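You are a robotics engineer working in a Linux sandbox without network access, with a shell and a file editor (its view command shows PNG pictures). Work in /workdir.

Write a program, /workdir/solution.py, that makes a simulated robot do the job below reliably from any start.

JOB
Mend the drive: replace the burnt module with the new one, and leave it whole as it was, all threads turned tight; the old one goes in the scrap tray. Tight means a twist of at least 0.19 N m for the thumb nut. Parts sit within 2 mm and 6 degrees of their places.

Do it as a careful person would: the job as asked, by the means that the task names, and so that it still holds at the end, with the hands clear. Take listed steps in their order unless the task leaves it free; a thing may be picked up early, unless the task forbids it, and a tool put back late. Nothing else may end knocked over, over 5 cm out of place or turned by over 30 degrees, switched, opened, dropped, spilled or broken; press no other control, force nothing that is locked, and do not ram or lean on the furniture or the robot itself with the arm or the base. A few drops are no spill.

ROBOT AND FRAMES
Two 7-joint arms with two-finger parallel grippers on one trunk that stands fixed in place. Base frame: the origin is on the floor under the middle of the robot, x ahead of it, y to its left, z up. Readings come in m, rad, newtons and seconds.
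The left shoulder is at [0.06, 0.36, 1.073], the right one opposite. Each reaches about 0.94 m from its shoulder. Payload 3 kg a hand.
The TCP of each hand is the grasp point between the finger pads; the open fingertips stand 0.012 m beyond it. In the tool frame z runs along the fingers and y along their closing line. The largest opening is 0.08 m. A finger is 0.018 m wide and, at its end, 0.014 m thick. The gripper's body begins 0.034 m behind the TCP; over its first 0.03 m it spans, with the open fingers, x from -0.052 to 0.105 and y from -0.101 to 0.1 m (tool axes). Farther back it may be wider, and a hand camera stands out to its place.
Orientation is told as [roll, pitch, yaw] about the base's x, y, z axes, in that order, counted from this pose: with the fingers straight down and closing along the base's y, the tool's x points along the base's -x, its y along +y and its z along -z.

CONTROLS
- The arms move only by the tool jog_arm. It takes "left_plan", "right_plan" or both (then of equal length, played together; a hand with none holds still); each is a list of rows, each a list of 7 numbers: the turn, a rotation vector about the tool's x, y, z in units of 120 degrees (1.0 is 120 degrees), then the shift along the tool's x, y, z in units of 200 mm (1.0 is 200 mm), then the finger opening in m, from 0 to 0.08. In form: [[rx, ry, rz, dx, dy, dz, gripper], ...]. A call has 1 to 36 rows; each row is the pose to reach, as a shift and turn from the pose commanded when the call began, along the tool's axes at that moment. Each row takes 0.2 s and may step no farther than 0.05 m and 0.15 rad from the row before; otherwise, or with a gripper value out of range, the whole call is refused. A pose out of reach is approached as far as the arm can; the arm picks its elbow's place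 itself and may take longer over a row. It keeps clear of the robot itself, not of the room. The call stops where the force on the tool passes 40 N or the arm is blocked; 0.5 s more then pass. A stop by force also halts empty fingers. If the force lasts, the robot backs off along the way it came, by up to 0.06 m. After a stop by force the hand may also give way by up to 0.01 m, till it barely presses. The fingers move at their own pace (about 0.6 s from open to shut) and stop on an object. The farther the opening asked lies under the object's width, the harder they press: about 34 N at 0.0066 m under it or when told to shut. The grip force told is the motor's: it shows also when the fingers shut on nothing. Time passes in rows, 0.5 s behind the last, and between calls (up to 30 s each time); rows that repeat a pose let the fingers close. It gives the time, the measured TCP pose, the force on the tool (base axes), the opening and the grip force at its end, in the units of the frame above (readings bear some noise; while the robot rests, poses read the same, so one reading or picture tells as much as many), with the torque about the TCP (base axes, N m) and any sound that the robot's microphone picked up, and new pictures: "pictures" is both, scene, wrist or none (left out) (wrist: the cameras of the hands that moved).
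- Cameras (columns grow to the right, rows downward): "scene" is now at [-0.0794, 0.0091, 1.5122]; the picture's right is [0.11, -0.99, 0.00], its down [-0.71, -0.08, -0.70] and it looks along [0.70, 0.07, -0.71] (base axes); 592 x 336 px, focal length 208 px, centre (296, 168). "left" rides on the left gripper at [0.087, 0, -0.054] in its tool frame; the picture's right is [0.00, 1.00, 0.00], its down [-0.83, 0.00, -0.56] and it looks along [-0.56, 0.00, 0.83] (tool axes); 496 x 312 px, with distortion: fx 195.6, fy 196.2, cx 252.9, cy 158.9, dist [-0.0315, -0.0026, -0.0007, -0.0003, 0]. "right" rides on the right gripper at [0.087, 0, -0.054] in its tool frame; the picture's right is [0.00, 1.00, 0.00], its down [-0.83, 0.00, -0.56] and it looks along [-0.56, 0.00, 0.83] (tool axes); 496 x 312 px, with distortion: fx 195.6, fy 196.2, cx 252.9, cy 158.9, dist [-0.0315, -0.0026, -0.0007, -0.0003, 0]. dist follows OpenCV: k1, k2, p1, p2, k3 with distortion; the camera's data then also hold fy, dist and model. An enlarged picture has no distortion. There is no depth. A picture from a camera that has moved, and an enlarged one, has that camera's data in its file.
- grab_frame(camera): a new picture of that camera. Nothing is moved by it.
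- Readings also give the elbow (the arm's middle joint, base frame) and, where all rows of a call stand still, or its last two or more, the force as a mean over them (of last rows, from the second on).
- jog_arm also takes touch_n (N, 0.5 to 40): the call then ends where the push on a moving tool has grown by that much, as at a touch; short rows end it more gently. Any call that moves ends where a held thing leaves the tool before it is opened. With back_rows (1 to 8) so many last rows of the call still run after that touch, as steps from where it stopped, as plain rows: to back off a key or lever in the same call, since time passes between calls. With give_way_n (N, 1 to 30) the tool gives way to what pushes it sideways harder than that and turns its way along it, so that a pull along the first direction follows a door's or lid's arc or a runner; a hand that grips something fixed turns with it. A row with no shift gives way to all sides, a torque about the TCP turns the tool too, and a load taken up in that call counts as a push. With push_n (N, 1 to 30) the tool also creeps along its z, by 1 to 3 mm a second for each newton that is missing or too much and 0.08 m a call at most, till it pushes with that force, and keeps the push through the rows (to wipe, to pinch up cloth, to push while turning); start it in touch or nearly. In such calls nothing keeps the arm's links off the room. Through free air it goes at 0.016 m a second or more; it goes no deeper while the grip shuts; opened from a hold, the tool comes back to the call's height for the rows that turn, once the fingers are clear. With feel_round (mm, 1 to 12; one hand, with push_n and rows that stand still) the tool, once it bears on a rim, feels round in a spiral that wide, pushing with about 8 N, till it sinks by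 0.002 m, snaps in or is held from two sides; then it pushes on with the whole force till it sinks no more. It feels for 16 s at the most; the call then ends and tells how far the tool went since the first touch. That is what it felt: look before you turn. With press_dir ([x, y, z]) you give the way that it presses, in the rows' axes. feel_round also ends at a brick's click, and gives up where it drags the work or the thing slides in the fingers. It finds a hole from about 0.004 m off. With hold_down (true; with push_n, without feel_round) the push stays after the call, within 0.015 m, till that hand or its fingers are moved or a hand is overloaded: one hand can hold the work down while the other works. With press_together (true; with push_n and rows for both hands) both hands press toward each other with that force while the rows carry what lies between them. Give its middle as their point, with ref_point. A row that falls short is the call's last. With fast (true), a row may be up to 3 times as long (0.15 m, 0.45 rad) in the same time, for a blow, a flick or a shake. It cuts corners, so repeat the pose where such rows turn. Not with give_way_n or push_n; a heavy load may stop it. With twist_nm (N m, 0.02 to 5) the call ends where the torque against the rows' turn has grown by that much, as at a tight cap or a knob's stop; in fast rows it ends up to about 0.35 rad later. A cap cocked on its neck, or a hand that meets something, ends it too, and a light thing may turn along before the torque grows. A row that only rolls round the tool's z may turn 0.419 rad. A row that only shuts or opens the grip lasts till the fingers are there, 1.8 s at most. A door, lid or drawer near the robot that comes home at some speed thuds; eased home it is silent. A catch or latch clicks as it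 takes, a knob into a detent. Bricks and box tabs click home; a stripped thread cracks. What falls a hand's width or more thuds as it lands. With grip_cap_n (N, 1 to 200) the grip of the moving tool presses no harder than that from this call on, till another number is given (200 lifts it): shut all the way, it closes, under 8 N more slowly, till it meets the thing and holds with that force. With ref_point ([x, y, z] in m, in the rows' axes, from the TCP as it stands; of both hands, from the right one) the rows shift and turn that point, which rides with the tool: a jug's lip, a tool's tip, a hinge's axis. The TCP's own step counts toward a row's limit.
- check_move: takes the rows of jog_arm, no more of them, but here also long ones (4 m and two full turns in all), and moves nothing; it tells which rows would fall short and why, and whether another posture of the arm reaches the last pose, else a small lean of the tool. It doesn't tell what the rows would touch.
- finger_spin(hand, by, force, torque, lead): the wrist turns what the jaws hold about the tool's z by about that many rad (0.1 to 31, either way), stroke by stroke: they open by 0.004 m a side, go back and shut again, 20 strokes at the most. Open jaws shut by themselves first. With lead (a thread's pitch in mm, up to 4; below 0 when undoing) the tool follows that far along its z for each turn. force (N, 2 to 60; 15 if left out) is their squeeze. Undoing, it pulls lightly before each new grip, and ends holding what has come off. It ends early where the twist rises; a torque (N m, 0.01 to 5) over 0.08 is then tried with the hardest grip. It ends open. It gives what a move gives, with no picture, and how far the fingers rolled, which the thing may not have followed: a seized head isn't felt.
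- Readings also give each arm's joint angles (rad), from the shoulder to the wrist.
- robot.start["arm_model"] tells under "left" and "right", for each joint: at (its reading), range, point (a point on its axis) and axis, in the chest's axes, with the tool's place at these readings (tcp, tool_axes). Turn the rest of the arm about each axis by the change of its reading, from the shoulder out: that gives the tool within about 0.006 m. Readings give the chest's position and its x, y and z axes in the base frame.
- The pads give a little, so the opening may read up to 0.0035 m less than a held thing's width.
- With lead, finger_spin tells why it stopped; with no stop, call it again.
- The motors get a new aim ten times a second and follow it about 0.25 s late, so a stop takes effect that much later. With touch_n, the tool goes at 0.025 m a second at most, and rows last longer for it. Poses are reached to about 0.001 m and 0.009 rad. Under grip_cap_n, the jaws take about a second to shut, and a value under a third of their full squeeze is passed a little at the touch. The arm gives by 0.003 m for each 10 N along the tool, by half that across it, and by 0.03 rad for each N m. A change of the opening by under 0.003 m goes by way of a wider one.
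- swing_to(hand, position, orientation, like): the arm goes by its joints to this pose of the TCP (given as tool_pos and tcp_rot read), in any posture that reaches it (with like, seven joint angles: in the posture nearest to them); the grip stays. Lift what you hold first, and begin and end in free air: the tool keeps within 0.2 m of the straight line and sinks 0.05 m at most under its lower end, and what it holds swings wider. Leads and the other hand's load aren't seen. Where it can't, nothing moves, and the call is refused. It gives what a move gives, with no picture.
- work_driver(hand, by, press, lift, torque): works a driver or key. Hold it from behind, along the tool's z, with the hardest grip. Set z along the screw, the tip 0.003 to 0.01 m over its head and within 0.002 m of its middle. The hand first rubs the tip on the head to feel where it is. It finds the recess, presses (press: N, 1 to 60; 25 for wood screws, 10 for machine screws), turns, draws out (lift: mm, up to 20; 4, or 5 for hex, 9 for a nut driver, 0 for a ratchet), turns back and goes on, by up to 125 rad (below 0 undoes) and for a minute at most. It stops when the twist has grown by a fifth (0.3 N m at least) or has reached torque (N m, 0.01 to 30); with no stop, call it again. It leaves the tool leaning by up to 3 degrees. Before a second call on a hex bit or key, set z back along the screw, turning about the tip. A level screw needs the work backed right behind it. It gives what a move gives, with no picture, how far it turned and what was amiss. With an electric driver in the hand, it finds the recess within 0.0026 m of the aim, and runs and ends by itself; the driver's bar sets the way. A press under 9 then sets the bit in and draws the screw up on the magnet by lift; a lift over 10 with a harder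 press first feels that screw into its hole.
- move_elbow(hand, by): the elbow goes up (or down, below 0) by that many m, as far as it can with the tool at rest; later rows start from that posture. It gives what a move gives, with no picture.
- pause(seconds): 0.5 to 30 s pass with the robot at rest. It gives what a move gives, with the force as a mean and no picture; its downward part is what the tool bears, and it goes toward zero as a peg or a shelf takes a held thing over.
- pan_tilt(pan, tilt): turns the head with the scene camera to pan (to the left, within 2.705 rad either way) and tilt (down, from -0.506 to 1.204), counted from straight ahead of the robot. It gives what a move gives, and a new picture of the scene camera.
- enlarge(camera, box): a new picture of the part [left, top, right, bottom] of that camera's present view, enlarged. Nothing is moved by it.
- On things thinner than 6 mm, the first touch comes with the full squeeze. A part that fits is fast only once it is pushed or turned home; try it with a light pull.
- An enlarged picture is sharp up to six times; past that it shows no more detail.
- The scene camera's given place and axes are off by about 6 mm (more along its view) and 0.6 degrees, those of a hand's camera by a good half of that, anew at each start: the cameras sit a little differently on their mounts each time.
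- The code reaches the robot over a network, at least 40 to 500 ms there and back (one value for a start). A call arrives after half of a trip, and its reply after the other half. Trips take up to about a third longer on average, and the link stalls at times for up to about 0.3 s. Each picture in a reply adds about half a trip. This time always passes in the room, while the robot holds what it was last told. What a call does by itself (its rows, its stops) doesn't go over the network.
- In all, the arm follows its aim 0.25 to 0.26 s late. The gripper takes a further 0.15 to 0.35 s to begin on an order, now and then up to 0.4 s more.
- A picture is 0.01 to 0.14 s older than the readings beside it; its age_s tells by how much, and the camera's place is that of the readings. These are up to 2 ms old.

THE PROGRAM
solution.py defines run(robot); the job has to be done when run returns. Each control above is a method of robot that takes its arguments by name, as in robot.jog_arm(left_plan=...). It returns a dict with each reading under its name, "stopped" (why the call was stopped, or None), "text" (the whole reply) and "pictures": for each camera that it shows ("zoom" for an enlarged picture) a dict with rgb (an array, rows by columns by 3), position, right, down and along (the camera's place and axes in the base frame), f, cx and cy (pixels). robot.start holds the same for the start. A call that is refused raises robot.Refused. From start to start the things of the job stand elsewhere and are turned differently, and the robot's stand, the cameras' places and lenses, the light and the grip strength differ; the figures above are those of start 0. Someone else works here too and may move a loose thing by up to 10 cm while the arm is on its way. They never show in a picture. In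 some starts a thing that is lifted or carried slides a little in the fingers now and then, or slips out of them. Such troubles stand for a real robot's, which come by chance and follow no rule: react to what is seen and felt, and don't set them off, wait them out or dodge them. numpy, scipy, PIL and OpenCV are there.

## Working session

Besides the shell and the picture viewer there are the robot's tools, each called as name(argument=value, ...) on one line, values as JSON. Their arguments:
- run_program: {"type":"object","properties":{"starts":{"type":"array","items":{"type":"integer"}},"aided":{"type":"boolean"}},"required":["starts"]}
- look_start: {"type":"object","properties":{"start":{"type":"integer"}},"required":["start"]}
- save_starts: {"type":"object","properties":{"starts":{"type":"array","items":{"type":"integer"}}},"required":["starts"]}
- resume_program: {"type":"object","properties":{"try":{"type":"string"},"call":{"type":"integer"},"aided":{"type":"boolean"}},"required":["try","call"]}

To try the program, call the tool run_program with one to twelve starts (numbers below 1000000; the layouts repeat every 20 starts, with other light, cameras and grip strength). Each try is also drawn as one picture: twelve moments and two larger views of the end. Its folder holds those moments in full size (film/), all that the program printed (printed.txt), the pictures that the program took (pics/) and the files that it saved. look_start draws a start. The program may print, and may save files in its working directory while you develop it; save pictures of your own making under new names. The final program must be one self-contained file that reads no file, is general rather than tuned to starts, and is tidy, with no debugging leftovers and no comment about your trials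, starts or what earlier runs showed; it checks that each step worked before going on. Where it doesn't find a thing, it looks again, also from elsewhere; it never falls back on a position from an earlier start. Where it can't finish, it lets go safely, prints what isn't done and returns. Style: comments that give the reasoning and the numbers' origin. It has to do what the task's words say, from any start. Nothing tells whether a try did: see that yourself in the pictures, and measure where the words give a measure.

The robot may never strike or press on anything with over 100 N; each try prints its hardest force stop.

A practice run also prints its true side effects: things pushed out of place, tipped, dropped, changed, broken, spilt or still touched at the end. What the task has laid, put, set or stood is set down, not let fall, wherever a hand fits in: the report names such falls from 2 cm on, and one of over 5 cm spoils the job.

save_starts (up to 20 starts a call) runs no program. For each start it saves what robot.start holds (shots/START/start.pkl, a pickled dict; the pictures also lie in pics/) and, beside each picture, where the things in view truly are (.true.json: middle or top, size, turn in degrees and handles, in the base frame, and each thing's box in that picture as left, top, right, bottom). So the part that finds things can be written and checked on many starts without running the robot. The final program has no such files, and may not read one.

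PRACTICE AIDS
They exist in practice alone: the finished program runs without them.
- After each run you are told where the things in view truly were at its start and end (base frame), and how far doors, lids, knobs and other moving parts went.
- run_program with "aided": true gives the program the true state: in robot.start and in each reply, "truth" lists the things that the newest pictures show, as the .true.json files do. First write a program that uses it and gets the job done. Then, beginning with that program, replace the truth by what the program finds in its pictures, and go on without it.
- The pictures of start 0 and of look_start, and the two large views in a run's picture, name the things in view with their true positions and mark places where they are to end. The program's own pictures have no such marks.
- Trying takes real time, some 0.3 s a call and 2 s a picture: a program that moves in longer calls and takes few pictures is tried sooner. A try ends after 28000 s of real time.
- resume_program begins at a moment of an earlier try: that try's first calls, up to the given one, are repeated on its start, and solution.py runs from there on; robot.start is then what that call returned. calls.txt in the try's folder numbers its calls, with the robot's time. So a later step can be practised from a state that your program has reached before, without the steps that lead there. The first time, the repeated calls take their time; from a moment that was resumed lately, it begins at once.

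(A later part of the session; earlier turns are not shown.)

```bash
cd /workdir; cat dev/e6.py 2>/dev/null | head -200; cat mont.py; cat tab.py; python tab.py
```

```text
def run(robot):
    L=Arm(robot,'left'); Rr=Arm(robot,'right')
    c=np.array([0.766,0.139,0.]); yaw=np.radians(-129); u=np.array([np.cos(yaw),np.sin(yaw),0])
    L.go([0.55,0.1,0.95],down(-np.pi/2*0),g=0.04)
    # the right camera looks level along +y at the left hand
    Rc=np.array([[-1,0,0],[0,0,1],[0,1,0.]])   # rows: right, down, along
    R=Rc.T@CAM_R
    cam=np.array([0.55,-0.2,1.0])
    Rr.go(cam-R@CAM_P,R); show2(Rr)
    for i,y in enumerate([0,-np.pi/2,-np.pi]):
        L.go(R=down(y),hold=1)
        r=zoom(Rr,[0.55,0.1,0.99],2.2,f'hand{i}'); print(L.meas())
    Rr.go(Rr.p+[-0.1,-0.2,0.1])
    stud=c+u*0.036
    for side in (-1,1):
        # tool x = -(cos, sin)(yaw): with the yaw of the drive it points from the cap-side stud to the middle
        R=down(yaw+np.pi if side<0 else yaw)
        L.go(stud+u*0.04+[0,0,0.86],R,g=0.02)
        for d in (0.02,0.026,0.031,0.036,0.041,0.046,0.051,0.056):
            L.go(stud+u*d+[0,0,0.803],hold=1)
            L.go(stud+u*d+[0,0,0.776],step=0.005,touch_n=3)
            p,RR=L.meas(); print('probe',np.round(RR.T@(stud+[0,0,0.8335]-p)*1e3,1),L.last['stopped'] is not None)
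            L.go(stud+u*d+[0,0,0.803])
        L.go(L.p+[0,0,0.06])
import sys,cv2,numpy as np
out=sys.argv[1]; cols=int(sys.argv[2]); sc=float(sys.argv[3]); fs=sys.argv[4:]
ims=[cv2.imread(f) for f in fs]
ims=[cv2.resize(i,None,fx=sc,fy=sc,interpolation=cv2.INTER_CUBIC if sc>1 else cv2.INTER_AREA) for i in ims]
h=max(i.shape[0] for i in ims); w=max(i.shape[1] for i in ims)
rows=(len(ims)+cols-1)//cols
M=np.zeros((rows*h,cols*w,3),np.uint8)
for k,i in enumerate(ims):
    M[k//cols*h:k//cols*h+i.shape[0],k%cols*w:k%cols*w+i.shape[1]]=i
    cv2.putText(M,fs[k].split('/')[-1][:-4],(k%cols*w+3,k//cols*h+12),0,0.4,(0,255,255),1)
cv2.imwrite(out,M)
import json,pickle,numpy as np
for s in range(20):
    seen={}
    for c in ['scene','left','right']:
        for t in json.load(open(f'shots/{s}/pics/000_{c}.true.json'))['things']:
            k=(t['name'],tuple(t.get('centre',t.get('top'))))
            seen.setdefault(k,dict(t,cams=''))['cams']+=c[0]
    st=pickle.load(open(f'shots/{s}/start.pkl','rb'))
    print('---',s,st['left_tool_pos'],st['right_tool_pos'],st['head pan, tilt'],st['pictures']['scene']['position'],st['pictures']['scene']['f'],st['pictures']['left']['f'])
    for k,t in seen.items():
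        if 'top' in t: continue
        print('   ',k[0].ljust(22),k[1],t['size'],t['yaw'],t.get('tilt'),t.get('foot_top_z'),t['cams'])
--- 0 [0.5519, 0.2435, 1.035] [0.5378, -0.1331, 1.0997] [0.106, 0.792] [-0.0794  0.0091  1.5122] 207.5 195.6
    motor drive            (0.812, 0.095, 0.787) [0.15, 0.11, 0.094] -140.0 0 [0.74, 0.833] slr
    new module             (0.564, -0.011, 0.755) [0.04, 0.032, 0.014] -38.0 0 [0.748, 0.762] slr
    drive heat sink        (0.812, 0.094, 0.786) [0.088, 0.05, 0.024] -140.0 0 [0.774, 0.798] slr
    drive fan              (0.812, 0.094, 0.805) [0.088, 0.05, 0.015] -140.0 0 [0.798, 0.813] slr
    finger guard           (0.812, 0.095, 0.818) [0.088, 0.05, 0.01] -140.0 0 [0.813, 0.823] slr
    thumb nut              (0.84, 0.118, 0.83) [0.026, 0.026, 0.015] -140.0 0 [0.823, 0.838] slr
    thumb nut              (0.785, 0.071, 0.83) [0.026, 0.026, 0.015] -140.0 0 [0.823, 0.838] slr
    spares plate           (0.564, -0.011, 0.744) [0.07, 0.06, 0.008] -128.0 0 [0.74, 0.748] slr
    scrap tray             (0.672, -0.05, 0.752) [0.11, 0.09, 0.025] -135.0 0 [0.74, 0.765] slr
--- 1 [0.448, 0.4498, 1.1149] [0.5867, -0.007, 1.1129] [0.223, 0.857] [-0.0844  0.018   1.5069] 263.8 195.6
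    motor drive            (0.649, 0.241, 0.787) [0.15, 0.11, 0.094] -163.0 0 [0.74, 0.833] slr
    new module             (0.38, 0.078, 0.755) [0.04, 0.032, 0.014] -38.0 0 [0.748, 0.762] slr
    drive heat sink        (0.649, 0.24, 0.786) [0.088, 0.05, 0.024] -163.0 0 [0.774, 0.798] slr
    drive fan              (0.649, 0.24, 0.805) [0.088, 0.05, 0.015] -163.0 0 [0.798, 0.813] slr
    finger guard           (0.649, 0.241, 0.818) [0.088, 0.05, 0.01] -163.0 0 [0.813, 0.823] slr
    thumb nut              (0.683, 0.251, 0.83) [0.026, 0.026, 0.015] -163.0 0 [0.823, 0.838] slr
    thumb nut              (0.615, 0.23, 0.83) [0.026, 0.026, 0.015] -163.0 0 [0.823, 0.838] slr
    motor drive leaflet    (0.798, -0.049, 0.873) [0.42, 0.193, 0.265] -135.0 0 [0.74, 1.005] slr
    scrap tray             (0.617, 0.023, 0.752) [0.11, 0.09, 0.025] -25.0 0 [0.74, 0.765] slr
    spares plate           (0.38, 0.078, 0.744) [0.07, 0.06, 0.008] -128.0 0 [0.74, 0.748] slr
--- 2 [0.4534, 0.3943, 1.1086] [0.4083, -0.0433, 1.0608] [0.246, 0.864] [-0.0852  0.0197  1.5063] 221.7 195.6
    motor drive            (0.66, 0.194, 0.787) [0.15, 0.11, 0.094] -119.0 0 [0.74, 0.833] slr
    new module             (0.415, 0.03, 0.755) [0.04, 0.032, 0.014] -27.0 0 [0.748, 0.762] slr
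    drive heat sink        (0.66, 0.193, 0.786) [0.088, 0.05, 0.024] -119.0 0 [0.774, 0.798] slr
    drive fan              (0.66, 0.193, 0.805) [0.088, 0.05, 0.015] -119.0 0 [0.798, 0.813] slr
    finger guard           (0.66, 0.194, 0.818) [0.088, 0.05, 0.01] -119.0 0 [0.813, 0.823] slr
    thumb nut              (0.677, 0.225, 0.83) [0.026, 0.026, 0.015] -119.0 0 [0.823, 0.838] slr
    thumb nut              (0.643, 0.162, 0.83) [0.026, 0.026, 0.015] -119.0 0 [0.823, 0.838] slr
    spares plate           (0.415, 0.03, 0.744) [0.07, 0.06, 0.008] -117.0 0 [0.74, 0.748] slr
    scrap tray             (0.53, -0.049, 0.752) [0.11, 0.09, 0.025] -135.0 0 [0.74, 0.765] slr
--- 3 [0.5255, 0.3546, 1.1021] [0.4787, -0.0795, 1.0711] [0.094, 0.822] [-0.0808  0.0078  1.5098] 207.6 195.6
    motor drive            (0.768, 0.138, 0.787) [0.15, 0.11, 0.094] -129.0 0 [0.74, 0.833] slr
    new module             (0.445, 0.008, 0.755) [0.04, 0.032, 0.014] -60.0 0 [0.748, 0.762] slr
    drive heat sink        (0.768, 0.138, 0.786) [0.088, 0.05, 0.024] -129.0 0 [0.774, 0.798] slr
    drive fan              (0.768, 0.138, 0.805) [0.088, 0.05, 0.015] -129.0 0 [0.798, 0.813] slr
    finger guard           (0.768, 0.138, 0.818) [0.088, 0.05, 0.01] -129.0 0 [0.813, 0.823] slr
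    thumb nut              (0.791, 0.166, 0.83) [0.026, 0.026, 0.015] -129.0 0 [0.823, 0.838] slr
    thumb nut              (0.746, 0.11, 0.83) [0.026, 0.026, 0.015] -129.0 0 [0.823, 0.838] slr
    scrap tray             (0.558, -0.093, 0.752) [0.11, 0.09, 0.025] 166.0 0 [0.74, 0.765] slr
    spares plate           (0.445, 0.008, 0.744) [0.07, 0.06, 0.008] -150.0 0 [0.74, 0.748] slr
    motor drive leaflet    (0.798, -0.119, 0.873) [0.42, 0.193, 0.265] -135.0 0 [0.74, 1.005] slr
--- 4 [0.4553, 0.3675, 1.1096] [0.4093, -0.0304, 1.0989] [0.173, 0.86] [-0.0837  0.0141  1.5067] 277.5 195.6
    motor drive            (0.663, 0.245, 0.787) [0.15, 0.11, 0.094] -129.0 0 [0.74, 0.833] slr
    new module             (0.35, 0.107, 0.755) [0.04, 0.032, 0.014] -57.0 0 [0.748, 0.762] slr
    drive heat sink        (0.663, 0.245, 0.786) [0.088, 0.05, 0.024] -129.0 0 [0.774, 0.798] slr
    drive fan              (0.663, 0.245, 0.805) [0.088, 0.05, 0.015] -129.0 0 [0.798, 0.813] slr
    finger guard           (0.663, 0.245, 0.818) [0.088, 0.05, 0.01] -129.0 0 [0.813, 0.823] slr
    thumb nut              (0.686, 0.273, 0.83) [0.026, 0.026, 0.015] -129.0 0 [0.823, 0.838] slr
    thumb nut              (0.64, 0.217, 0.83) [0.026, 0.026, 0.015] -129.0 0 [0.823, 0.838] slr
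    spares plate           (0.35, 0.107, 0.744) [0.07, 0.06, 0.008] -147.0 0 [0.74, 0.748] slr
    scrap tray             (0.575, -0.011, 0.752) [0.11, 0.09, 0.025] -77.0 0 [0.74, 0.765] slr
--- 5 [0.4572, 0.2873, 1.0692] [0.5519, -0.1694, 1.0804] [0.154, 0.827] [-0.0818  0.0127  1.5093] 227.3 195.6
    motor drive            (0.745, 0.137, 0.787) [0.15, 0.11, 0.094] -90.0 0 [0.74, 0.833] slr
    new module             (0.505, -0.022, 0.755) [0.04, 0.032, 0.014] -41.0 0 [0.748, 0.762] slr
    drive heat sink        (0.745, 0.137, 0.786) [0.088, 0.05, 0.024] -90.0 0 [0.774, 0.798] slr
    drive fan              (0.745, 0.137, 0.805) [0.088, 0.05, 0.015] -90.0 0 [0.798, 0.813] slr
    finger guard           (0.745, 0.137, 0.818) [0.088, 0.05, 0.01] -90.0 0 [0.813, 0.823] slr
    thumb nut              (0.745, 0.173, 0.83) [0.026, 0.026, 0.015] -90.0 0 [0.823, 0.838] slr
    thumb nut              (0.745, 0.101, 0.83) [0.026, 0.026, 0.015] -90.0 0 [0.823, 0.838] slr
    scrap tray             (0.601, -0.12, 0.752) [0.11, 0.09, 0.025] -135.0 0 [0.74, 0.765] slr
    spares plate           (0.505, -0.022, 0.744) [0.07, 0.06, 0.008] -131.0 0 [0.74, 0.748] slr
    motor drive leaflet    (0.874, -0.086, 0.873) [0.42, 0.193, 0.265] -134.0 0 [0.74, 1.005] slr
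--- 6 [0.4851, 0.2363, 1.0901] [0.5879, -0.2312, 1.0875] [-0.038, 0.806] [-0.0796 -0.0032  1.5111] 216.0 195.6
    motor drive            (0.667, 0.054, 0.787) [0.15, 0.11, 0.094] -160.0 0 [0.74, 0.833] slr
    new module             (0.523, -0.071, 0.755) [0.04, 0.032, 0.014] -32.0 0 [0.748, 0.762] slr
    drive heat sink        (0.667, 0.054, 0.786) [0.088, 0.05, 0.024] -160.0 0 [0.774, 0.798] slr
    drive fan              (0.667, 0.054, 0.805) [0.088, 0.05, 0.015] -160.0 0 [0.798, 0.813] slr
    finger guard           (0.667, 0.054, 0.818) [0.088, 0.05, 0.01] -160.0 0 [0.813, 0.823] slr
    thumb nut              (0.701, 0.066, 0.83) [0.026, 0.026, 0.015] -160.0 0 [0.823, 0.838] slr
    thumb nut              (0.633, 0.041, 0.83) [0.026, 0.026, 0.015] -160.0 0 [0.823, 0.838] slr
    scrap tray             (0.601, -0.191, 0.752) [0.11, 0.09, 0.025] -135.0 0 [0.74, 0.765] slr
    spares plate           (0.523, -0.071, 0.744) [0.07, 0.06, 0.008] -122.0 0 [0.74, 0.748] slr
    motor drive leaflet    (0.88, -0.172, 0.873) [0.42, 0.193, 0.265] -137.0 0 [0.74, 1.005] slr
--- 7 [0.5033, 0.4675, 1.0809] [0.6899, -0.1089, 1.0888] [0.024, 0.88] [-0.0836  0.002   1.5051] 203.2 195.6
    motor drive            (0.64, 0.216, 0.787) [0.15, 0.11, 0.094] -133.0 0 [0.74, 0.833] slr
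    new module             (0.394, 0.021, 0.755) [0.04, 0.032, 0.014] -50.0 0 [0.748, 0.762] slr
    drive heat sink        (0.641, 0.216, 0.786) [0.088, 0.05, 0.024] -133.0 0 [0.774, 0.798] slr
    drive fan              (0.641, 0.216, 0.805) [0.088, 0.05, 0.015] -133.0 0 [0.798, 0.813] slr
    finger guard           (0.64, 0.216, 0.818) [0.088, 0.05, 0.01] -133.0 0 [0.813, 0.823] slr
    thumb nut              (0.665, 0.242, 0.83) [0.026, 0.026, 0.015] -133.0 0 [0.823, 0.838] slr
    thumb nut              (0.616, 0.19, 0.83) [0.026, 0.026, 0.015] -133.0 0 [0.823, 0.838] slr
    motor drive leaflet    (0.808, -0.059, 0.873) [0.42, 0.193, 0.265] -134.0 0 [0.74, 1.005] slr
    scrap tray             (0.527, -0.084, 0.752) [0.11, 0.09, 0.025] -148.0 0 [0.74, 0.765] slr
--- 8 [0.5224, 0.2881, 1.0182] [0.5443, -0.1843, 1.0292] [-0.091, 0.806] [-0.0799 -0.0076  1.5111] 272.8 195.6
    motor drive            (0.77, 0.065, 0.787) [0.15, 0.11, 0.094] -123.0 0 [0.74, 0.833] slr
    new module             (0.488, -0.151, 0.755) [0.04, 0.032, 0.014] -44.0 0 [0.748, 0.762] slr
    drive heat sink        (0.77, 0.065, 0.786) [0.088, 0.05, 0.024] -123.0 0 [0.774, 0.798] slr
    drive fan              (0.77, 0.065, 0.805) [0.088, 0.05, 0.015] -123.0 0 [0.798, 0.813] slr
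    finger guard           (0.77, 0.065, 0.818) [0.088, 0.05, 0.01] -123.0 0 [0.813, 0.823] slr
    thumb nut              (0.79, 0.095, 0.83) [0.026, 0.026, 0.015] -123.0 0 [0.823, 0.838] slr
    thumb nut              (0.75, 0.035, 0.83) [0.026, 0.026, 0.015] -123.0 0 [0.823, 0.838] slr
    burnt module           (0.77, 0.065, 0.767) [0.04, 0.032, 0.014] -123.0 0 [0.76, 0.774] slr
    scrap tray             (0.614, -0.188, 0.752) [0.11, 0.09, 0.025] 66.0 0 [0.74, 0.765] slr
    spares plate           (0.488, -0.151, 0.744) [0.07, 0.06, 0.008] -134.0 0 [0.74, 0.748] slr
    motor drive leaflet    (0.833, -0.226, 0.873) [0.42, 0.193, 0.265] -135.0 0 [0.74, 1.005] slr
--- 9 [0.6085, 0.2752, 1.0282] [0.5636, -0.2105, 1.0821] [-0.115, 0.888] [-0.0847 -0.0092  1.5044] 201.2 195.6
    motor drive            (0.703, 0.079, 0.787) [0.15, 0.11, 0.094] -150.0 0 [0.74, 0.833] slr
    new module             (0.437, -0.018, 0.755) [0.04, 0.032, 0.014] -57.0 0 [0.748, 0.762] slr
    drive heat sink        (0.703, 0.079, 0.786) [0.088, 0.05, 0.024] -150.0 0 [0.774, 0.798] slr
    drive fan              (0.703, 0.079, 0.805) [0.088, 0.05, 0.015] -150.0 0 [0.798, 0.813] slr
    finger guard           (0.703, 0.079, 0.818) [0.088, 0.05, 0.01] -150.0 0 [0.813, 0.823] slr
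    thumb nut              (0.734, 0.097, 0.83) [0.026, 0.026, 0.015] -150.0 0 [0.823, 0.838] slr
    thumb nut              (0.672, 0.06, 0.83) [0.026, 0.026, 0.015] -150.0 0 [0.823, 0.838] slr
    motor drive leaflet    (0.747, -0.146, 0.873) [0.42, 0.193, 0.265] -135.0 0 [0.74, 1.005] slr
    scrap tray             (0.546, -0.086, 0.752) [0.11, 0.09, 0.025] 171.0 0 [0.74, 0.765] slr
    placer nozzle          (0.868, 0.371, 0.769) [0.016, 0.016, 0.032] -135.0 0 [0.753, 0.785] slr
    mini reel              (0.919, 0.285, 0.793) [0.011, 0.1, 0.1] -135.0 1 [0.742, 0.844] slr
    spares plate           (0.437, -0.018, 0.744) [0.07, 0.06, 0.008] -147.0 0 [0.74, 0.748] slr
    mini reel              (0.943, 0.309, 0.793) [0.011, 0.1, 0.1] -135.0 1 [0.742, 0.844] slr
    placer nozzle          (0.904, 0.408, 0.769) [0.016, 0.016, 0.032] -135.0 0 [0.753, 0.785] slr
    reel stand             (0.933, 0.343, 0.751) [0.136, 0.186, 0.023] -135.0 0 [0.74, 0.763] slr
--- 10 [0.4864, 0.222, 1.0694] [0.5534, -0.1893, 1.0342] [0.131, 0.864] [-0.0834  0.0106  1.5063] 207.6 195.6
    motor drive            (0.701, 0.069, 0.787) [0.15, 0.11, 0.094] -134.0 0 [0.74, 0.833] slr
    new module             (0.439, -0.028, 0.755) [0.04, 0.032, 0.014] -44.0 0 [0.748, 0.762] slr
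    drive heat sink        (0.701, 0.069, 0.786) [0.088, 0.05, 0.024] -134.0 0 [0.774, 0.798] slr
    drive fan              (0.701, 0.069, 0.805) [0.088, 0.05, 0.015] -134.0 0 [0.798, 0.813] slr
    finger guard           (0.701, 0.069, 0.818) [0.088, 0.05, 0.01] -134.0 0 [0.813, 0.823] slr
    thumb nut              (0.726, 0.095, 0.83) [0.026, 0.026, 0.015] -134.0 0 [0.823, 0.838] slr
    thumb nut              (0.677, 0.043, 0.83) [0.026, 0.026, 0.015] -134.0 0 [0.823, 0.838] slr
    scrap tray             (0.601, -0.12, 0.752) [0.11, 0.09, 0.025] -135.0 0 [0.74, 0.765] slr
    spares plate           (0.439, -0.028, 0.744) [0.07, 0.06, 0.008] -134.0 0 [0.74, 0.748] slr
    motor drive leaflet    (0.84, -0.134, 0.873) [0.42, 0.193, 0.265] -135.0 0 [0.74, 1.005] slr
--- 11 [0.4717, 0.2715, 1.1123] [0.4878, -0.1709, 1.0802] [-0.014, 0.888] [-8.4200e-02 -1.1000e-03  1.5043e+00] 211.2 195.6
    motor drive            (0.597, 0.07, 0.787) [0.15, 0.11, 0.094] -163.0 0 [0.74, 0.833] slr
    new module             (0.355, -0.074, 0.755) [0.04, 0.032, 0.014] -54.0 0 [0.748, 0.762] slr
    drive heat sink        (0.597, 0.07, 0.786) [0.088, 0.05, 0.024] -163.0 0 [0.774, 0.798] slr
    drive fan              (0.597, 0.07, 0.805) [0.088, 0.05, 0.015] -163.0 0 [0.798, 0.813] slr
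    finger guard           (0.597, 0.07, 0.818) [0.088, 0.05, 0.01] -163.0 0 [0.813, 0.823] slr
    thumb nut              (0.632, 0.081, 0.83) [0.026, 0.026, 0.015] -163.0 0 [0.823, 0.838] slr
    thumb nut              (0.563, 0.059, 0.83) [0.026, 0.026, 0.015] -163.0 0 [0.823, 0.838] slr
    scrap tray             (0.561, -0.139, 0.752) [0.11, 0.09, 0.025] -13.0 0 [0.74, 0.765] slr
    spares plate           (0.355, -0.074, 0.744) [0.07, 0.06, 0.008] -144.0 0 [0.74, 0.748] slr
    motor drive leaflet    (0.832, -0.15, 0.873) [0.42, 0.193, 0.265] -133.0 0 [0.74, 1.005] slr
--- 12 [0.5753, 0.3593, 1.0798] [0.6225, -0.1665, 1.0599] [0.058, 0.838] [-0.0814  0.0048  1.5085] 206.7 195.6
    motor drive            (0.743, 0.097, 0.787) [0.15, 0.11, 0.094] -120.0 0 [0.74, 0.833] slr
    new module             (0.44, -0.056, 0.755) [0.04, 0.032, 0.014] -47.0 0 [0.748, 0.762] slr
    drive heat sink        (0.743, 0.097, 0.786) [0.088, 0.05, 0.024] -120.0 0 [0.774, 0.798] slr
    drive fan              (0.743, 0.097, 0.805) [0.088, 0.05, 0.015] -120.0 0 [0.798, 0.813] slr
    finger guard           (0.743, 0.097, 0.818) [0.088, 0.05, 0.01] -120.0 0 [0.813, 0.823] slr
    thumb nut              (0.761, 0.128, 0.83) [0.026, 0.026, 0.015] -120.0 0 [0.823, 0.838] slr
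    thumb nut              (0.725, 0.066, 0.83) [0.026, 0.026, 0.015] -120.0 0 [0.823, 0.838] slr
    motor drive leaflet    (0.807, -0.182, 0.873) [0.42, 0.193, 0.265] -134.0 0 [0.74, 1.005] slr
    scrap tray             (0.53, -0.191, 0.752) [0.11, 0.09, 0.025] -135.0 0 [0.74, 0.765] slr
    spares plate           (0.44, -0.056, 0.744) [0.07, 0.06, 0.008] -137.0 0 [0.74, 0.748] slr
    placer nozzle          (0.868, 0.3, 0.769) [0.016, 0.016, 0.032] -135.0 0 [0.753, 0.785] slr
--- 13 [0.4761, 0.3403, 1.0971] [0.6823, -0.1059, 1.0908] [0.134, 0.848] [-0.0827  0.011   1.5076] 246.4 195.6
    motor drive            (0.637, 0.193, 0.787) [0.15, 0.11, 0.094] -87.0 0 [0.74, 0.833] slr
    new module             (0.416, -0.018, 0.755) [0.04, 0.032, 0.014] -36.0 0 [0.748, 0.762] slr
    drive heat sink        (0.637, 0.193, 0.786) [0.088, 0.05, 0.024] -87.0 0 [0.774, 0.798] slr
    drive fan              (0.637, 0.193, 0.805) [0.088, 0.05, 0.015] -87.0 0 [0.798, 0.813] slr
    finger guard           (0.637, 0.193, 0.818) [0.088, 0.05, 0.01] -87.0 0 [0.813, 0.823] slr
    thumb nut              (0.635, 0.229, 0.83) [0.026, 0.026, 0.015] -87.0 0 [0.823, 0.838] slr
    thumb nut              (0.639, 0.157, 0.83) [0.026, 0.026, 0.015] -87.0 0 [0.823, 0.838] slr
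    motor drive leaflet    (0.824, -0.078, 0.873) [0.42, 0.193, 0.265] -136.0 0 [0.74, 1.005] slr
    scrap tray             (0.53, -0.12, 0.752) [0.11, 0.09, 0.025] -135.0 0 [0.74, 0.765] slr
    spares plate           (0.416, -0.018, 0.744) [0.07, 0.06, 0.008] -126.0 0 [0.74, 0.748] slr
--- 14 [0.4782, 0.2902, 1.1153] [0.4074, -0.0512, 1.0892] [0.031, 0.829] [-0.0809  0.0027  1.5091] 269.2 195.6
    motor drive            (0.765, 0.198, 0.787) [0.15, 0.11, 0.094] -125.0 0 [0.74, 0.833] slr
    new module             (0.481, 0.014, 0.755) [0.04, 0.032, 0.014] -54.0 0 [0.748, 0.762] slr
    drive heat sink        (0.765, 0.198, 0.786) [0.088, 0.05, 0.024] -125.0 0 [0.774, 0.798] slr
    drive fan              (0.765, 0.198, 0.805) [0.088, 0.05, 0.015] -125.0 0 [0.798, 0.813] slr
    finger guard           (0.765, 0.198, 0.818) [0.088, 0.05, 0.01] -125.0 0 [0.813, 0.823] slr
    thumb nut              (0.786, 0.227, 0.83) [0.026, 0.026, 0.015] -125.0 0 [0.823, 0.838] slr
    thumb nut              (0.745, 0.168, 0.83) [0.026, 0.026, 0.015] -125.0 0 [0.823, 0.838] slr
    spares plate           (0.481, 0.014, 0.744) [0.07, 0.06, 0.008] -144.0 0 [0.74, 0.748] slr
    scrap tray             (0.677, -0.028, 0.752) [0.11, 0.09, 0.025] -62.0 0 [0.74, 0.765] slr
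--- 15 [0.4877, 0.2314, 1.0742] [0.5302, -0.2827, 1.0972] [-0.054, 0.838] [-0.0814 -0.0045  1.5086] 263.6 195.6
    motor drive            (0.582, 0.004, 0.787) [0.15, 0.11, 0.094] -146.0 0 [0.74, 0.833] slr
    new module             (0.471, -0.131, 0.755) [0.04, 0.032, 0.014] -39.0 0 [0.748, 0.762] slr
    drive heat sink        (0.582, 0.004, 0.786) [0.088, 0.05, 0.024] -146.0 0 [0.774, 0.798] slr
    drive fan              (0.582, 0.004, 0.805) [0.088, 0.05, 0.015] -146.0 0 [0.798, 0.813] slr
    finger guard           (0.582, 0.004, 0.818) [0.088, 0.05, 0.01] -146.0 0 [0.813, 0.823] slr
    thumb nut              (0.612, 0.025, 0.83) [0.026, 0.026, 0.015] -146.0 0 [0.823, 0.838] slr
    thumb nut              (0.552, -0.016, 0.83) [0.026, 0.026, 0.015] -146.0 0 [0.823, 0.838] slr
    scrap tray             (0.55, -0.208, 0.752) [0.11, 0.09, 0.025] -111.0 0 [0.74, 0.765] slr
    spares plate           (0.471, -0.131, 0.744) [0.07, 0.06, 0.008] -129.0 0 [0.74, 0.748] slr
--- 16 [0.4814, 0.3233, 1.1078] [0.4816, -0.0598, 1.0376] [0.271, 0.876] [-0.0864  0.0216  1.5054] 222.6 195.6
    motor drive            (0.691, 0.11, 0.787) [0.15, 0.11, 0.094] -145.0 0 [0.74, 0.833] slr
    new module             (0.382, 0.084, 0.755) [0.04, 0.032, 0.014] -56.0 0 [0.748, 0.762] slr
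    drive heat sink        (0.691, 0.109, 0.786) [0.088, 0.05, 0.024] -145.0 0 [0.774, 0.798] slr
    drive fan              (0.691, 0.109, 0.805) [0.088, 0.05, 0.015] -145.0 0 [0.798, 0.813] slr
    finger guard           (0.691, 0.11, 0.818) [0.088, 0.05, 0.01] -145.0 0 [0.813, 0.823] slr
    thumb nut              (0.72, 0.13, 0.83) [0.026, 0.026, 0.015] -145.0 0 [0.823, 0.838] slr
    thumb nut              (0.661, 0.089, 0.83) [0.026, 0.026, 0.015] -145.0 0 [0.823, 0.838] slr
    spares plate           (0.382, 0.084, 0.744) [0.07, 0.06, 0.008] -146.0 0 [0.74, 0.748] slr
    motor drive leaflet    (0.798, -0.049, 0.873) [0.42, 0.193, 0.265] -135.0 0 [0.74, 1.005] slr
    scrap tray             (0.497, 0.192, 0.752) [0.11, 0.09, 0.025] -52.0 0 [0.74, 0.765] slr
--- 17 [0.5429, 0.3654, 1.0544] [0.5107, -0.1759, 1.0983] [-0.019, 0.815] [-0.0801 -0.0016  1.5104] 228.2 195.6
    motor drive            (0.681, 0.119, 0.787) [0.15, 0.11, 0.094] -80.0 0 [0.74, 0.833] slr
    new module             (0.448, -0.036, 0.755) [0.04, 0.032, 0.014] -42.0 0 [0.748, 0.762] slr
    drive heat sink        (0.681, 0.119, 0.786) [0.088, 0.05, 0.024] -80.0 0 [0.774, 0.798] slr
    drive fan              (0.681, 0.119, 0.805) [0.088, 0.05, 0.015] -80.0 0 [0.798, 0.813] slr
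    finger guard           (0.681, 0.119, 0.818) [0.088, 0.05, 0.01] -80.0 0 [0.813, 0.823] slr
    thumb nut              (0.675, 0.154, 0.83) [0.026, 0.026, 0.015] -80.0 0 [0.823, 0.838] slr
    thumb nut              (0.687, 0.083, 0.83) [0.026, 0.026, 0.015] -80.0 0 [0.823, 0.838] slr
    scrap tray             (0.636, -0.156, 0.752) [0.11, 0.09, 0.025] -135.0 0 [0.74, 0.765] slr
    spares plate           (0.448, -0.036, 0.744) [0.07, 0.06, 0.008] -132.0 0 [0.74, 0.748] slr
--- 18 [0.5909, 0.3053, 1.0872] [0.5545, -0.2003, 1.076] [0.148, 0.853] [-0.0831  0.0122  1.5071] 234.2 195.6
    motor drive            (0.681, 0.115, 0.787) [0.15, 0.11, 0.094] -172.0 0 [0.74, 0.833] slr
    new module             (0.545, 0.027, 0.755) [0.04, 0.032, 0.014] -48.0 0 [0.748, 0.762] slr
    drive heat sink        (0.681, 0.115, 0.786) [0.088, 0.05, 0.024] -172.0 0 [0.774, 0.798] slr
    drive fan              (0.681, 0.115, 0.805) [0.088, 0.05, 0.015] -172.0 0 [0.798, 0.813] slr
    finger guard           (0.681, 0.115, 0.818) [0.088, 0.05, 0.01] -172.0 0 [0.813, 0.823] slr
    thumb nut              (0.717, 0.12, 0.83) [0.026, 0.026, 0.015] -172.0 0 [0.823, 0.838] slr
    thumb nut              (0.645, 0.11, 0.83) [0.026, 0.026, 0.015] -172.0 0 [0.823, 0.838] slr
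    scrap tray             (0.53, -0.12, 0.752) [0.11, 0.09, 0.025] -135.0 0 [0.74, 0.765] slr
    motor drive leaflet    (0.785, -0.111, 0.873) [0.42, 0.193, 0.265] -136.0 0 [0.74, 1.005] slr
    spares plate           (0.545, 0.027, 0.744) [0.07, 0.06, 0.008] -138.0 0 [0.74, 0.748] slr
    placer nozzle          (0.868, 0.371, 0.769) [0.016, 0.016, 0.032] -135.0 0 [0.753, 0.785] slr
    mini reel              (0.919, 0.285, 0.793) [0.011, 0.1, 0.1] -135.0 1 [0.742, 0.844] slr
--- 19 [0.5453, 0.2666, 1.0615] [0.5413, -0.2244, 1.1158] [-0.059, 0.806] [-0.0798 -0.005   1.5112] 263.9 195.6
    motor drive            (0.774, 0.066, 0.787) [0.15, 0.11, 0.094] -161.0 0 [0.74, 0.833] slr
    new module             (0.467, -0.109, 0.755) [0.04, 0.032, 0.014] -41.0 0 [0.748, 0.762] slr
    drive heat sink        (0.774, 0.065, 0.786) [0.088, 0.05, 0.024] -161.0 0 [0.774, 0.798] slr
    drive fan              (0.774, 0.065, 0.805) [0.088, 0.05, 0.015] -161.0 0 [0.798, 0.813] slr
    finger guard           (0.774, 0.066, 0.818) [0.088, 0.05, 0.01] -161.0 0 [0.813, 0.823] slr
    thumb nut              (0.808, 0.077, 0.83) [0.026, 0.026, 0.015] -161.0 0 [0.823, 0.838] slr
    thumb nut              (0.74, 0.054, 0.83) [0.026, 0.026, 0.015] -161.0 0 [0.823, 0.838] slr
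    spares plate           (0.467, -0.109, 0.744) [0.07, 0.06, 0.008] -131.0 0 [0.74, 0.748] slr
    scrap tray             (0.701, -0.124, 0.752) [0.11, 0.09, 0.025] 22.0 0 [0.74, 0.765] slr
```

```bash
cd /workdir; cat dev/e4.py; echo ------; cat dev/e5.py; ls runs/007_start3 | head -80; ls v
```

```text
def run(robot):
    print('real',time.time())
    L=Arm(robot,'left'); Rr=Arm(robot,'right')
    D=thing(robot.start,'motor drive'); c=np.array(D['centre']); yaw=np.radians(D['yaw'])
    pickle.dump(robot.start,open('start.pkl','wb'))
    a=Rr.rows([0.35,-0.40,1.15],Rr.R,0.08); b=L.rows([c[0]-0.12,c[1]+0.02,1.06],down(-0.5),0.08)
    n=max(len(a),len(b)); a+=[a[-1]]*(n-len(a)); b+=[b[-1]]*(n-len(b))
    r=robot.jog_arm(left_plan=[[float(x) for x in q] for q in b],right_plan=[[float(x) for x in q] for q in a],pictures='both')
    L.p=np.array([c[0]-0.12,c[1]+0.02,1.06]);L.R=down(-0.5);L.last=r; L.show()
    save('sur_l',r['pictures']['left'],dict(truth=r['truth'],r={k:v for k,v in r.items() if k!='pictures'})); save('sur_s',r['pictures']['scene'])
    print([t for t in r['truth'] if 'leaflet' in t['name']])
    for i,(y,h,off) in enumerate([(-0.3,0.15,0.0),(-0.3-np.pi/2,0.09,0.0),(-0.3-np.pi,0.12,0.0)]):
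        L.go(c+[0,0,h],down(y),astep=0.148); L.show()
        zoom(L,c,1.8,f'cal{i}')
    print('real',time.time())
------
def pic(arm,P,mag,name):
    r=zoom(arm,P,mag,name); return r
def run(robot):
    L=Arm(robot,'left'); Rr=Arm(robot,'right')
    D=thing(robot.start,'motor drive'); c=np.array(D['centre']); yaw=np.radians(D['yaw'])
    nuts=[np.array(thing(robot.start,'thumb nut',i)['centre']) for i in range(2)]
    Rr.go([0.35,-0.40,1.15])
    nrm=np.array([-1,1,0])*np.sqrt(.5); tan=np.array([1,1,0])*np.sqrt(.5)
    spots=[c+nrm*0.15+tan*t for t in (-0.16,-0.11,-0.04,0.04,0.12)]
    for i,n in enumerate(nuts):
        L.go([n[0],n[1],0.88],down(-1.2),g=0.04); show2(L,'above')
        if i==0:
            for k in range(3):
                r=robot.pause(seconds=0.5); L.last=r; show2(L,'pause')
                p=robot.grab_frame(camera='left')['pictures']['left']; pp,RR=L.meas(); print(RR.T@(p['position']-pp),RR.T@p['right'],RR.T@p['along'])
        q7=L.last['left_joint angles'][6]
        S=5.0; a=q7-(-0.785-S/2)   # roll about tool z (down) lowers j7
        raw(L,roll_rows(0,a,0,0,0.036)); show2(L,'wound')
        L.go([n[0],n[1],0.837],step=0.02,hold=1); show2(L,'down')
        for k in range(13):
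            dz=-S/6.283*0.001
            raw(L,[[0,0,0,0,0,0,0.019 if k==0 else 0.022]]+roll_rows(0,-S,0,dz,0.019 if k==0 else 0.022)); show2(L,f'turn{k}')
            if k>=6:
                raw(L,[[0,0,0,0,0,-0.0015,0.022]]*3); show2(L,'pull')
                f=L.last['left_mean force'][2]
                if abs(f)<1.2: break
                raw(L,[[0,0,0,0,0,0.0015,0.022],[0,0,0,0,0,0.0015,0.034]]+roll_rows(0,S,0.0015,0.0015,0.034))
            else:
                raw(L,[[0,0,0,0,0,0,0.034]]+roll_rows(0,S,0,0,0.034))
            show2(L,'back')
            if k%2==1: tr(pic(L,L.p,3,f'n{i}_{k}'),('thumb nut','motor drive'))
        L.go(L.p+[0,0,0.02],g=0.019,step=0.01); show2(L,'lift')
        tr(pic(L,L.p,3,f'n{i}_held'),('thumb nut','motor drive'))
        s=spots[i]
        L.go([s[0],s[1],L.p[2]],L.R@Rot.from_rotvec([0,0,2.0]).as_matrix()); L.go([s[0],s[1],0.765]); 
        L.go([s[0],s[1],0.745],step=0.005,touch_n=3); show2(L,'touch')
        L.go(g=0.05); L.go(L.p+[0,0,0.05]); 
        tr(pic(L,[s[0],s[1],0.75],3,f'n{i}_table'),('thumb nut',))
        L.go([s[0],s[1],0.88])
    for j,(name,zt,zb) in enumerate([('finger guard',0.823,0.813),('drive fan',0.813,0.798),('drive heat sink',0.798,0.774),('burnt module',0.774,0.76)]):
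        for v,y in enumerate([yaw+np.pi/2,yaw]):
            L.go([c[0],c[1],0.88],down(y),g=0.07,hold=1); r=pic(L,[c[0],c[1],zt],2.2,f'p{j}_on{v}')
        tr(r)
        t=thing(r,name); pc=np.array(t['centre']); y=np.radians(t['yaw'])
        z=zb+0.0135 if j<3 else 0.777
        L.go([pc[0],pc[1],z],down(y),step=0.02,hold=1); show2(L,'at '+name)
        L.go(g=0.0); show2(L,'grip')
        pic(L,L.p,1.6,f'p{j}_grip')
        L.go([pc[0],pc[1],z+0.836-zb+0.006],step=0.01,hold=2); show2(L,'lift')
        tr(pic(L,L.p,1.6,f'p{j}_held'),(name,'motor drive'))
        if j<3: s=spots[2+j]; zs=0.74
        else: s=np.array(thing(robot.start,'scrap tray')['centre']); zs=0.744
        L.go([s[0],s[1],L.p[2]],down(-np.pi/4)); L.go([s[0],s[1],z-zb+zs+0.008]); 
        L.go(L.p-[0,0,0.015],step=0.005,touch_n=3); show2(L,'touch')
        L.go(g=0.07 if j<3 else 0.05); L.go(L.p+[0,0,0.07]); 
        tr(pic(L,[s[0],s[1],0.75],2,f'p{j}_table'),(name,))
        L.go([s[0],s[1],0.88])
    for v,y in enumerate([yaw+np.pi/2,yaw]):
        L.go([c[0],c[1],0.88],down(y),g=0.07,hold=1); r=pic(L,[c[0],c[1],0.78],2,f'p4_on{v}')
    tr(r)
calls.txt
film
film.png
log.txt
n0_1.pkl
n0_1.png
n0_3.pkl
n0_3.png
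n0_5.pkl
n0_5.png
n0_held.pkl
n0_held.png
n0_table.pkl
n0_table.png
n1_1.pkl
n1_1.png
n1_3.pkl
n1_3.png
n1_5.pkl
n1_5.png
n1_held.pkl
n1_held.png
n1_table.pkl
n1_table.png
p0_grip.pkl
p0_grip.png
p0_held.pkl
p0_held.png
p0_on0.pkl
p0_on0.png
p0_on1.pkl
p0_on1.png
p0_table.pkl
p0_table.png
p1_grip.pkl
p1_grip.png
p1_held.pkl
p1_held.png
p1_on0.pkl
p1_on0.png
p1_on1.pkl
p1_on1.png
p1_table.pkl
p1_table.png
p2_grip.pkl
p2_grip.png
p2_held.pkl
p2_held.png
p2_on0.pkl
p2_on0.png
p2_on1.pkl
p2_on1.png
p2_table.pkl
p2_table.png
p3_grip.pkl
p3_grip.png
p3_held.pkl
p3_held.png
p3_on0.pkl
p3_on0.png
p3_on1.pkl
p3_on1.png
p3_table.pkl
p3_table.png
p4_on0.pkl
p4_on0.png
p4_on1.pkl
p4_on1.png
pics
printed.txt
solution.py
a.png
b.png
scenes0.png
scenes1.png
```

View /workdir/start0/pics/000_scene.png

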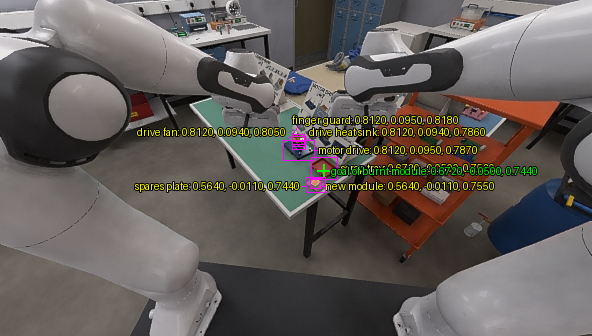

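```bash
cd /workdir; d=runs/007_start3; python mont.py v/a.png 3 1.0 $d/p0_on0.png $d/p0_on1.png $d/p0_grip.png $d/p1_on0.png $d/p1_on1.png $d/p1_held.png $d/p2_on0.png $d/p2_on1.png $d/p2_held.png $d/p3_on0.png $d/p3_on1.png $d/n0_table.png; cat runs/010_start3/log.txt | head -30; cat dev/e7.py
```

```text
hold t 221.7 err [-0.1 -0.3  0.6] z 0.8806 rot [0.002, 0.002, -2.248] F [0.2, -0.4, -0.5] T [-0.01, 0.08, 0.02] gap 0.0699 0.1 q [-0.07, 0.517, 0.368, 1.908, -0.264, 0.761, -1.803] None []
hold t 222.4 err [-0.1 -0.3  0.7] z 0.8807 rot [-0.002, 0.0, -2.25] F [0.13, 0.1, 0.05] T [0.0, -0.03, 0.03] gap 0.0699 0.1 q [-0.07, 0.518, 0.368, 1.904, -0.262, 0.768, -1.805] None []
hold t 223.2 err [-0.1 -0.3  0.6] z 0.8806 rot [-0.002, 0.0, -2.25] F [-0.01, 0.27, 0.07] T [0.01, 0.01, 0.01] gap 0.0699 0.1 q [-0.07, 0.518, 0.368, 1.904, -0.262, 0.768, -1.805] None []
fine 0 [ 0.   0.3 -0.6] [-1.3 -1.6 -1.5] 223.9
fine 1 [ 0.   0.3 -0.6] [-1.3 -1.6 -1.5] 224.7
fine 2 [ 0.3 -0.6  0.6] [-1.3 -1.6 -1.5] 225.5
fine 3 [-0.3  0.  -0.8] [2.9 6.7 3.5] 226.2
fine 4 [ 0.4 -0.3  0.8] [ 3.9 -3.1 -5.5] 227.0
hold t 228.2 err [ 0.2 -1.4 -0.5] z 0.8995 rot [-0.004, -0.007, -2.246] F [-0.6, 0.8, 0.1] T [-0.03, 0.03, -0.01] gap 0.0699 0.1 q [0.059, 0.824, 0.346, 1.321, -0.284, 1.051, -1.803] None []
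hold t 228.9 err [ 0.  -2.1 -0.6] z 0.8994 rot [0.0, -0.005, -2.246] F [0.26, -0.23, -0.04] T [0.0, -0.02, 0.0] gap 0.0699 0.0 q [0.058, 0.82, 0.346, 1.328, -0.284, 1.042, -1.801] None []
hold t 229.7 err [-0.1 -2.1 -0.6] z 0.8994 rot [0.0, -0.005, -2.246] F [0.15, 0.14, -0.1] T [-0.02, -0.01, -0.02] gap 0.0699 0.1 q [0.058, 0.82, 0.346, 1.328, -0.284, 1.044, -1.801] None []
fine 0 [0.1 2.1 0.6] [ 3.9 -3.1 -5.5] 230.4
fine 1 [ 0.7 -0.3  0.1] [-5.4  4.4  3.5] 231.2
fine 2 [-0.7 -0.4  0.1] [ 3.9 -3.2  3.5] 232.0
fine 3 [-0.2 -1.3 -1.6] [-1.1  3.4 -3.5] 232.7
fine 4 [-0.1  0.1  0.8] [-1.1  3.4 -3.5] 233.5
hold t 235.1 err [-1.   0.9  0.9] z 0.8609 rot [0.004, 0.005, -2.248] F [0.5, 0.4, 0.1] T [-0.04, 0.03, -0.02] gap 0.0699 0.0 q [0.162, 0.588, 0.389, 1.859, -0.321, 0.752, -1.518] None []
hold t 235.8 err [-1.3  0.4  1. ] z 0.861 rot [0.002, 0.003, -2.248] F [-0.1, -0.15, 0.04] T [-0.01, 0.01, -0.01] gap 0.0699 0.1 q [0.161, 0.59, 0.391, 1.855, -0.318, 0.756, -1.522] None []
hold t 236.6 err [-1.3  0.4  0.9] z 0.8609 rot [0.002, 0.003, -2.248] F [-0.05, 0.06, -0.17] T [0.02, -0.02, 0.03] gap 0.0699 0.1 q [0.161, 0.59, 0.391, 1.855, -0.318, 0.756, -1.522] None []
fine 0 [ 1.3 -0.4 -1. ] [-1.1  3.4 -3.5] 237.4
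fine 1 [-0.6  0.4  0.4] [-1.5 -6.5  7.5] 238.2
fine 2 [-0.6  0.4  0. ] [-1.6  1.3 -3.5] 238.9
fine 3 [-0.3  0.  -0.1] [ 7.5  2.9 -3.5] 239.7
fine 4 [ 0.8  0.6 -0.2] [-1.1  3.4 -3.5] 240.4
STOPPED stopped in row 3 (left hand): the force on the tool changed by as much as was asked; the commanded pose now lies on the row's line, as far along as the tool got
probe [ 12.6  -0.7 -34.5] True
STOPPED stopped in row 6 (left hand): the force on the tool changed by as much as was asked; the commanded pose now lies on the row's line, as far along as the tool got
probe [ 20.6  -0.6 -49.3] True
STOPPED stopped in row 6 (left hand): the force on the tool changed by as much as was asked; the commanded pose now lies on the row's line, as far along as the tool got
probe [ 24.2  -0.6 -49.3] True
def fine(L,p,R,n=3,tag=None):
    for k in range(n):
        pm,Rm=L.meas(); e=p-pm; ea=Rot.from_matrix(R@Rm.T).as_rotvec()
        if tag: print(tag,k,np.round(e*1e3,1),np.round(ea*1e3,1),L.last['time_s'])
        L.go(L.p+e,Rot.from_rotvec(ea).as_matrix()@L.R)
    pm,Rm=L.meas(); e=p-pm; ea=Rot.from_matrix(R@Rm.T).as_rotvec()
    if tag: print(tag,n,np.round(e*1e3,1),np.round(ea*1e3,1),L.last['time_s'])
def run(robot):
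    L=Arm(robot,'left'); Rr=Arm(robot,'right')
    c=np.array([0.7657,0.139,0.]); yaw=np.radians(-129); u=np.array([np.cos(yaw),np.sin(yaw),0])
    R=down(yaw)
    for k,off in enumerate([[-0.1,0.05,0.88],[0,0,0.9],[-0.15,-0.1,0.86]]):
        p=c+off; L.go(p,R)
        for j in range(3):
            show2(L,'hold'); L.go()
        fine(L,p,R,4,'fine')
    # stud on the camera side (+x of the tool): the hand stands beyond the cap-side stud
    stud=c+u*0.036
    L.go(stud+u*0.04+[0,0,0.86],R,g=0.02)
    for d in (0.012,0.020,0.024,0.027,0.030,0.033):
        L.go(stud+u*d+[0,0,0.803],hold=1); fine(L,stud+u*d+[0,0,0.803],R,1)
        L.go(L.p-[0,0,0.028],step=0.005,touch_n=3)
        p,RR=L.meas(); print('probe',np.round(RR.T@(stud+[0,0,0.8335]-p)*1e3,1),L.last['stopped'] is not None)
        L.go(stud+u*d+[0,0,0.803])
    L.go(L.p+[0,0,0.06])
    # stud on the other side
    stud=c-u*0.036
    L.go(stud-u*0.0+[0,0,0.86],R,g=0.02)
    stud=c+u*0.036
    for d in (0.022,0.026,0.030,0.034,0.038):
        L.go(stud-u*d+[0,0,0.803],hold=1); fine(L,stud-u*d+[0,0,0.803],R,1)
        L.go(L.p-[0,0,0.016],step=0.005,touch_n=3)
        p,RR=L.meas(); print('probe',np.round(RR.T@(stud+[0,0,0.8335]-p)*1e3,1),L.last['stopped'] is not None)
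        L.go(stud-u*d+[0,0,0.803])
    tr(zoom(L,L.p,1.5,'end'))
```

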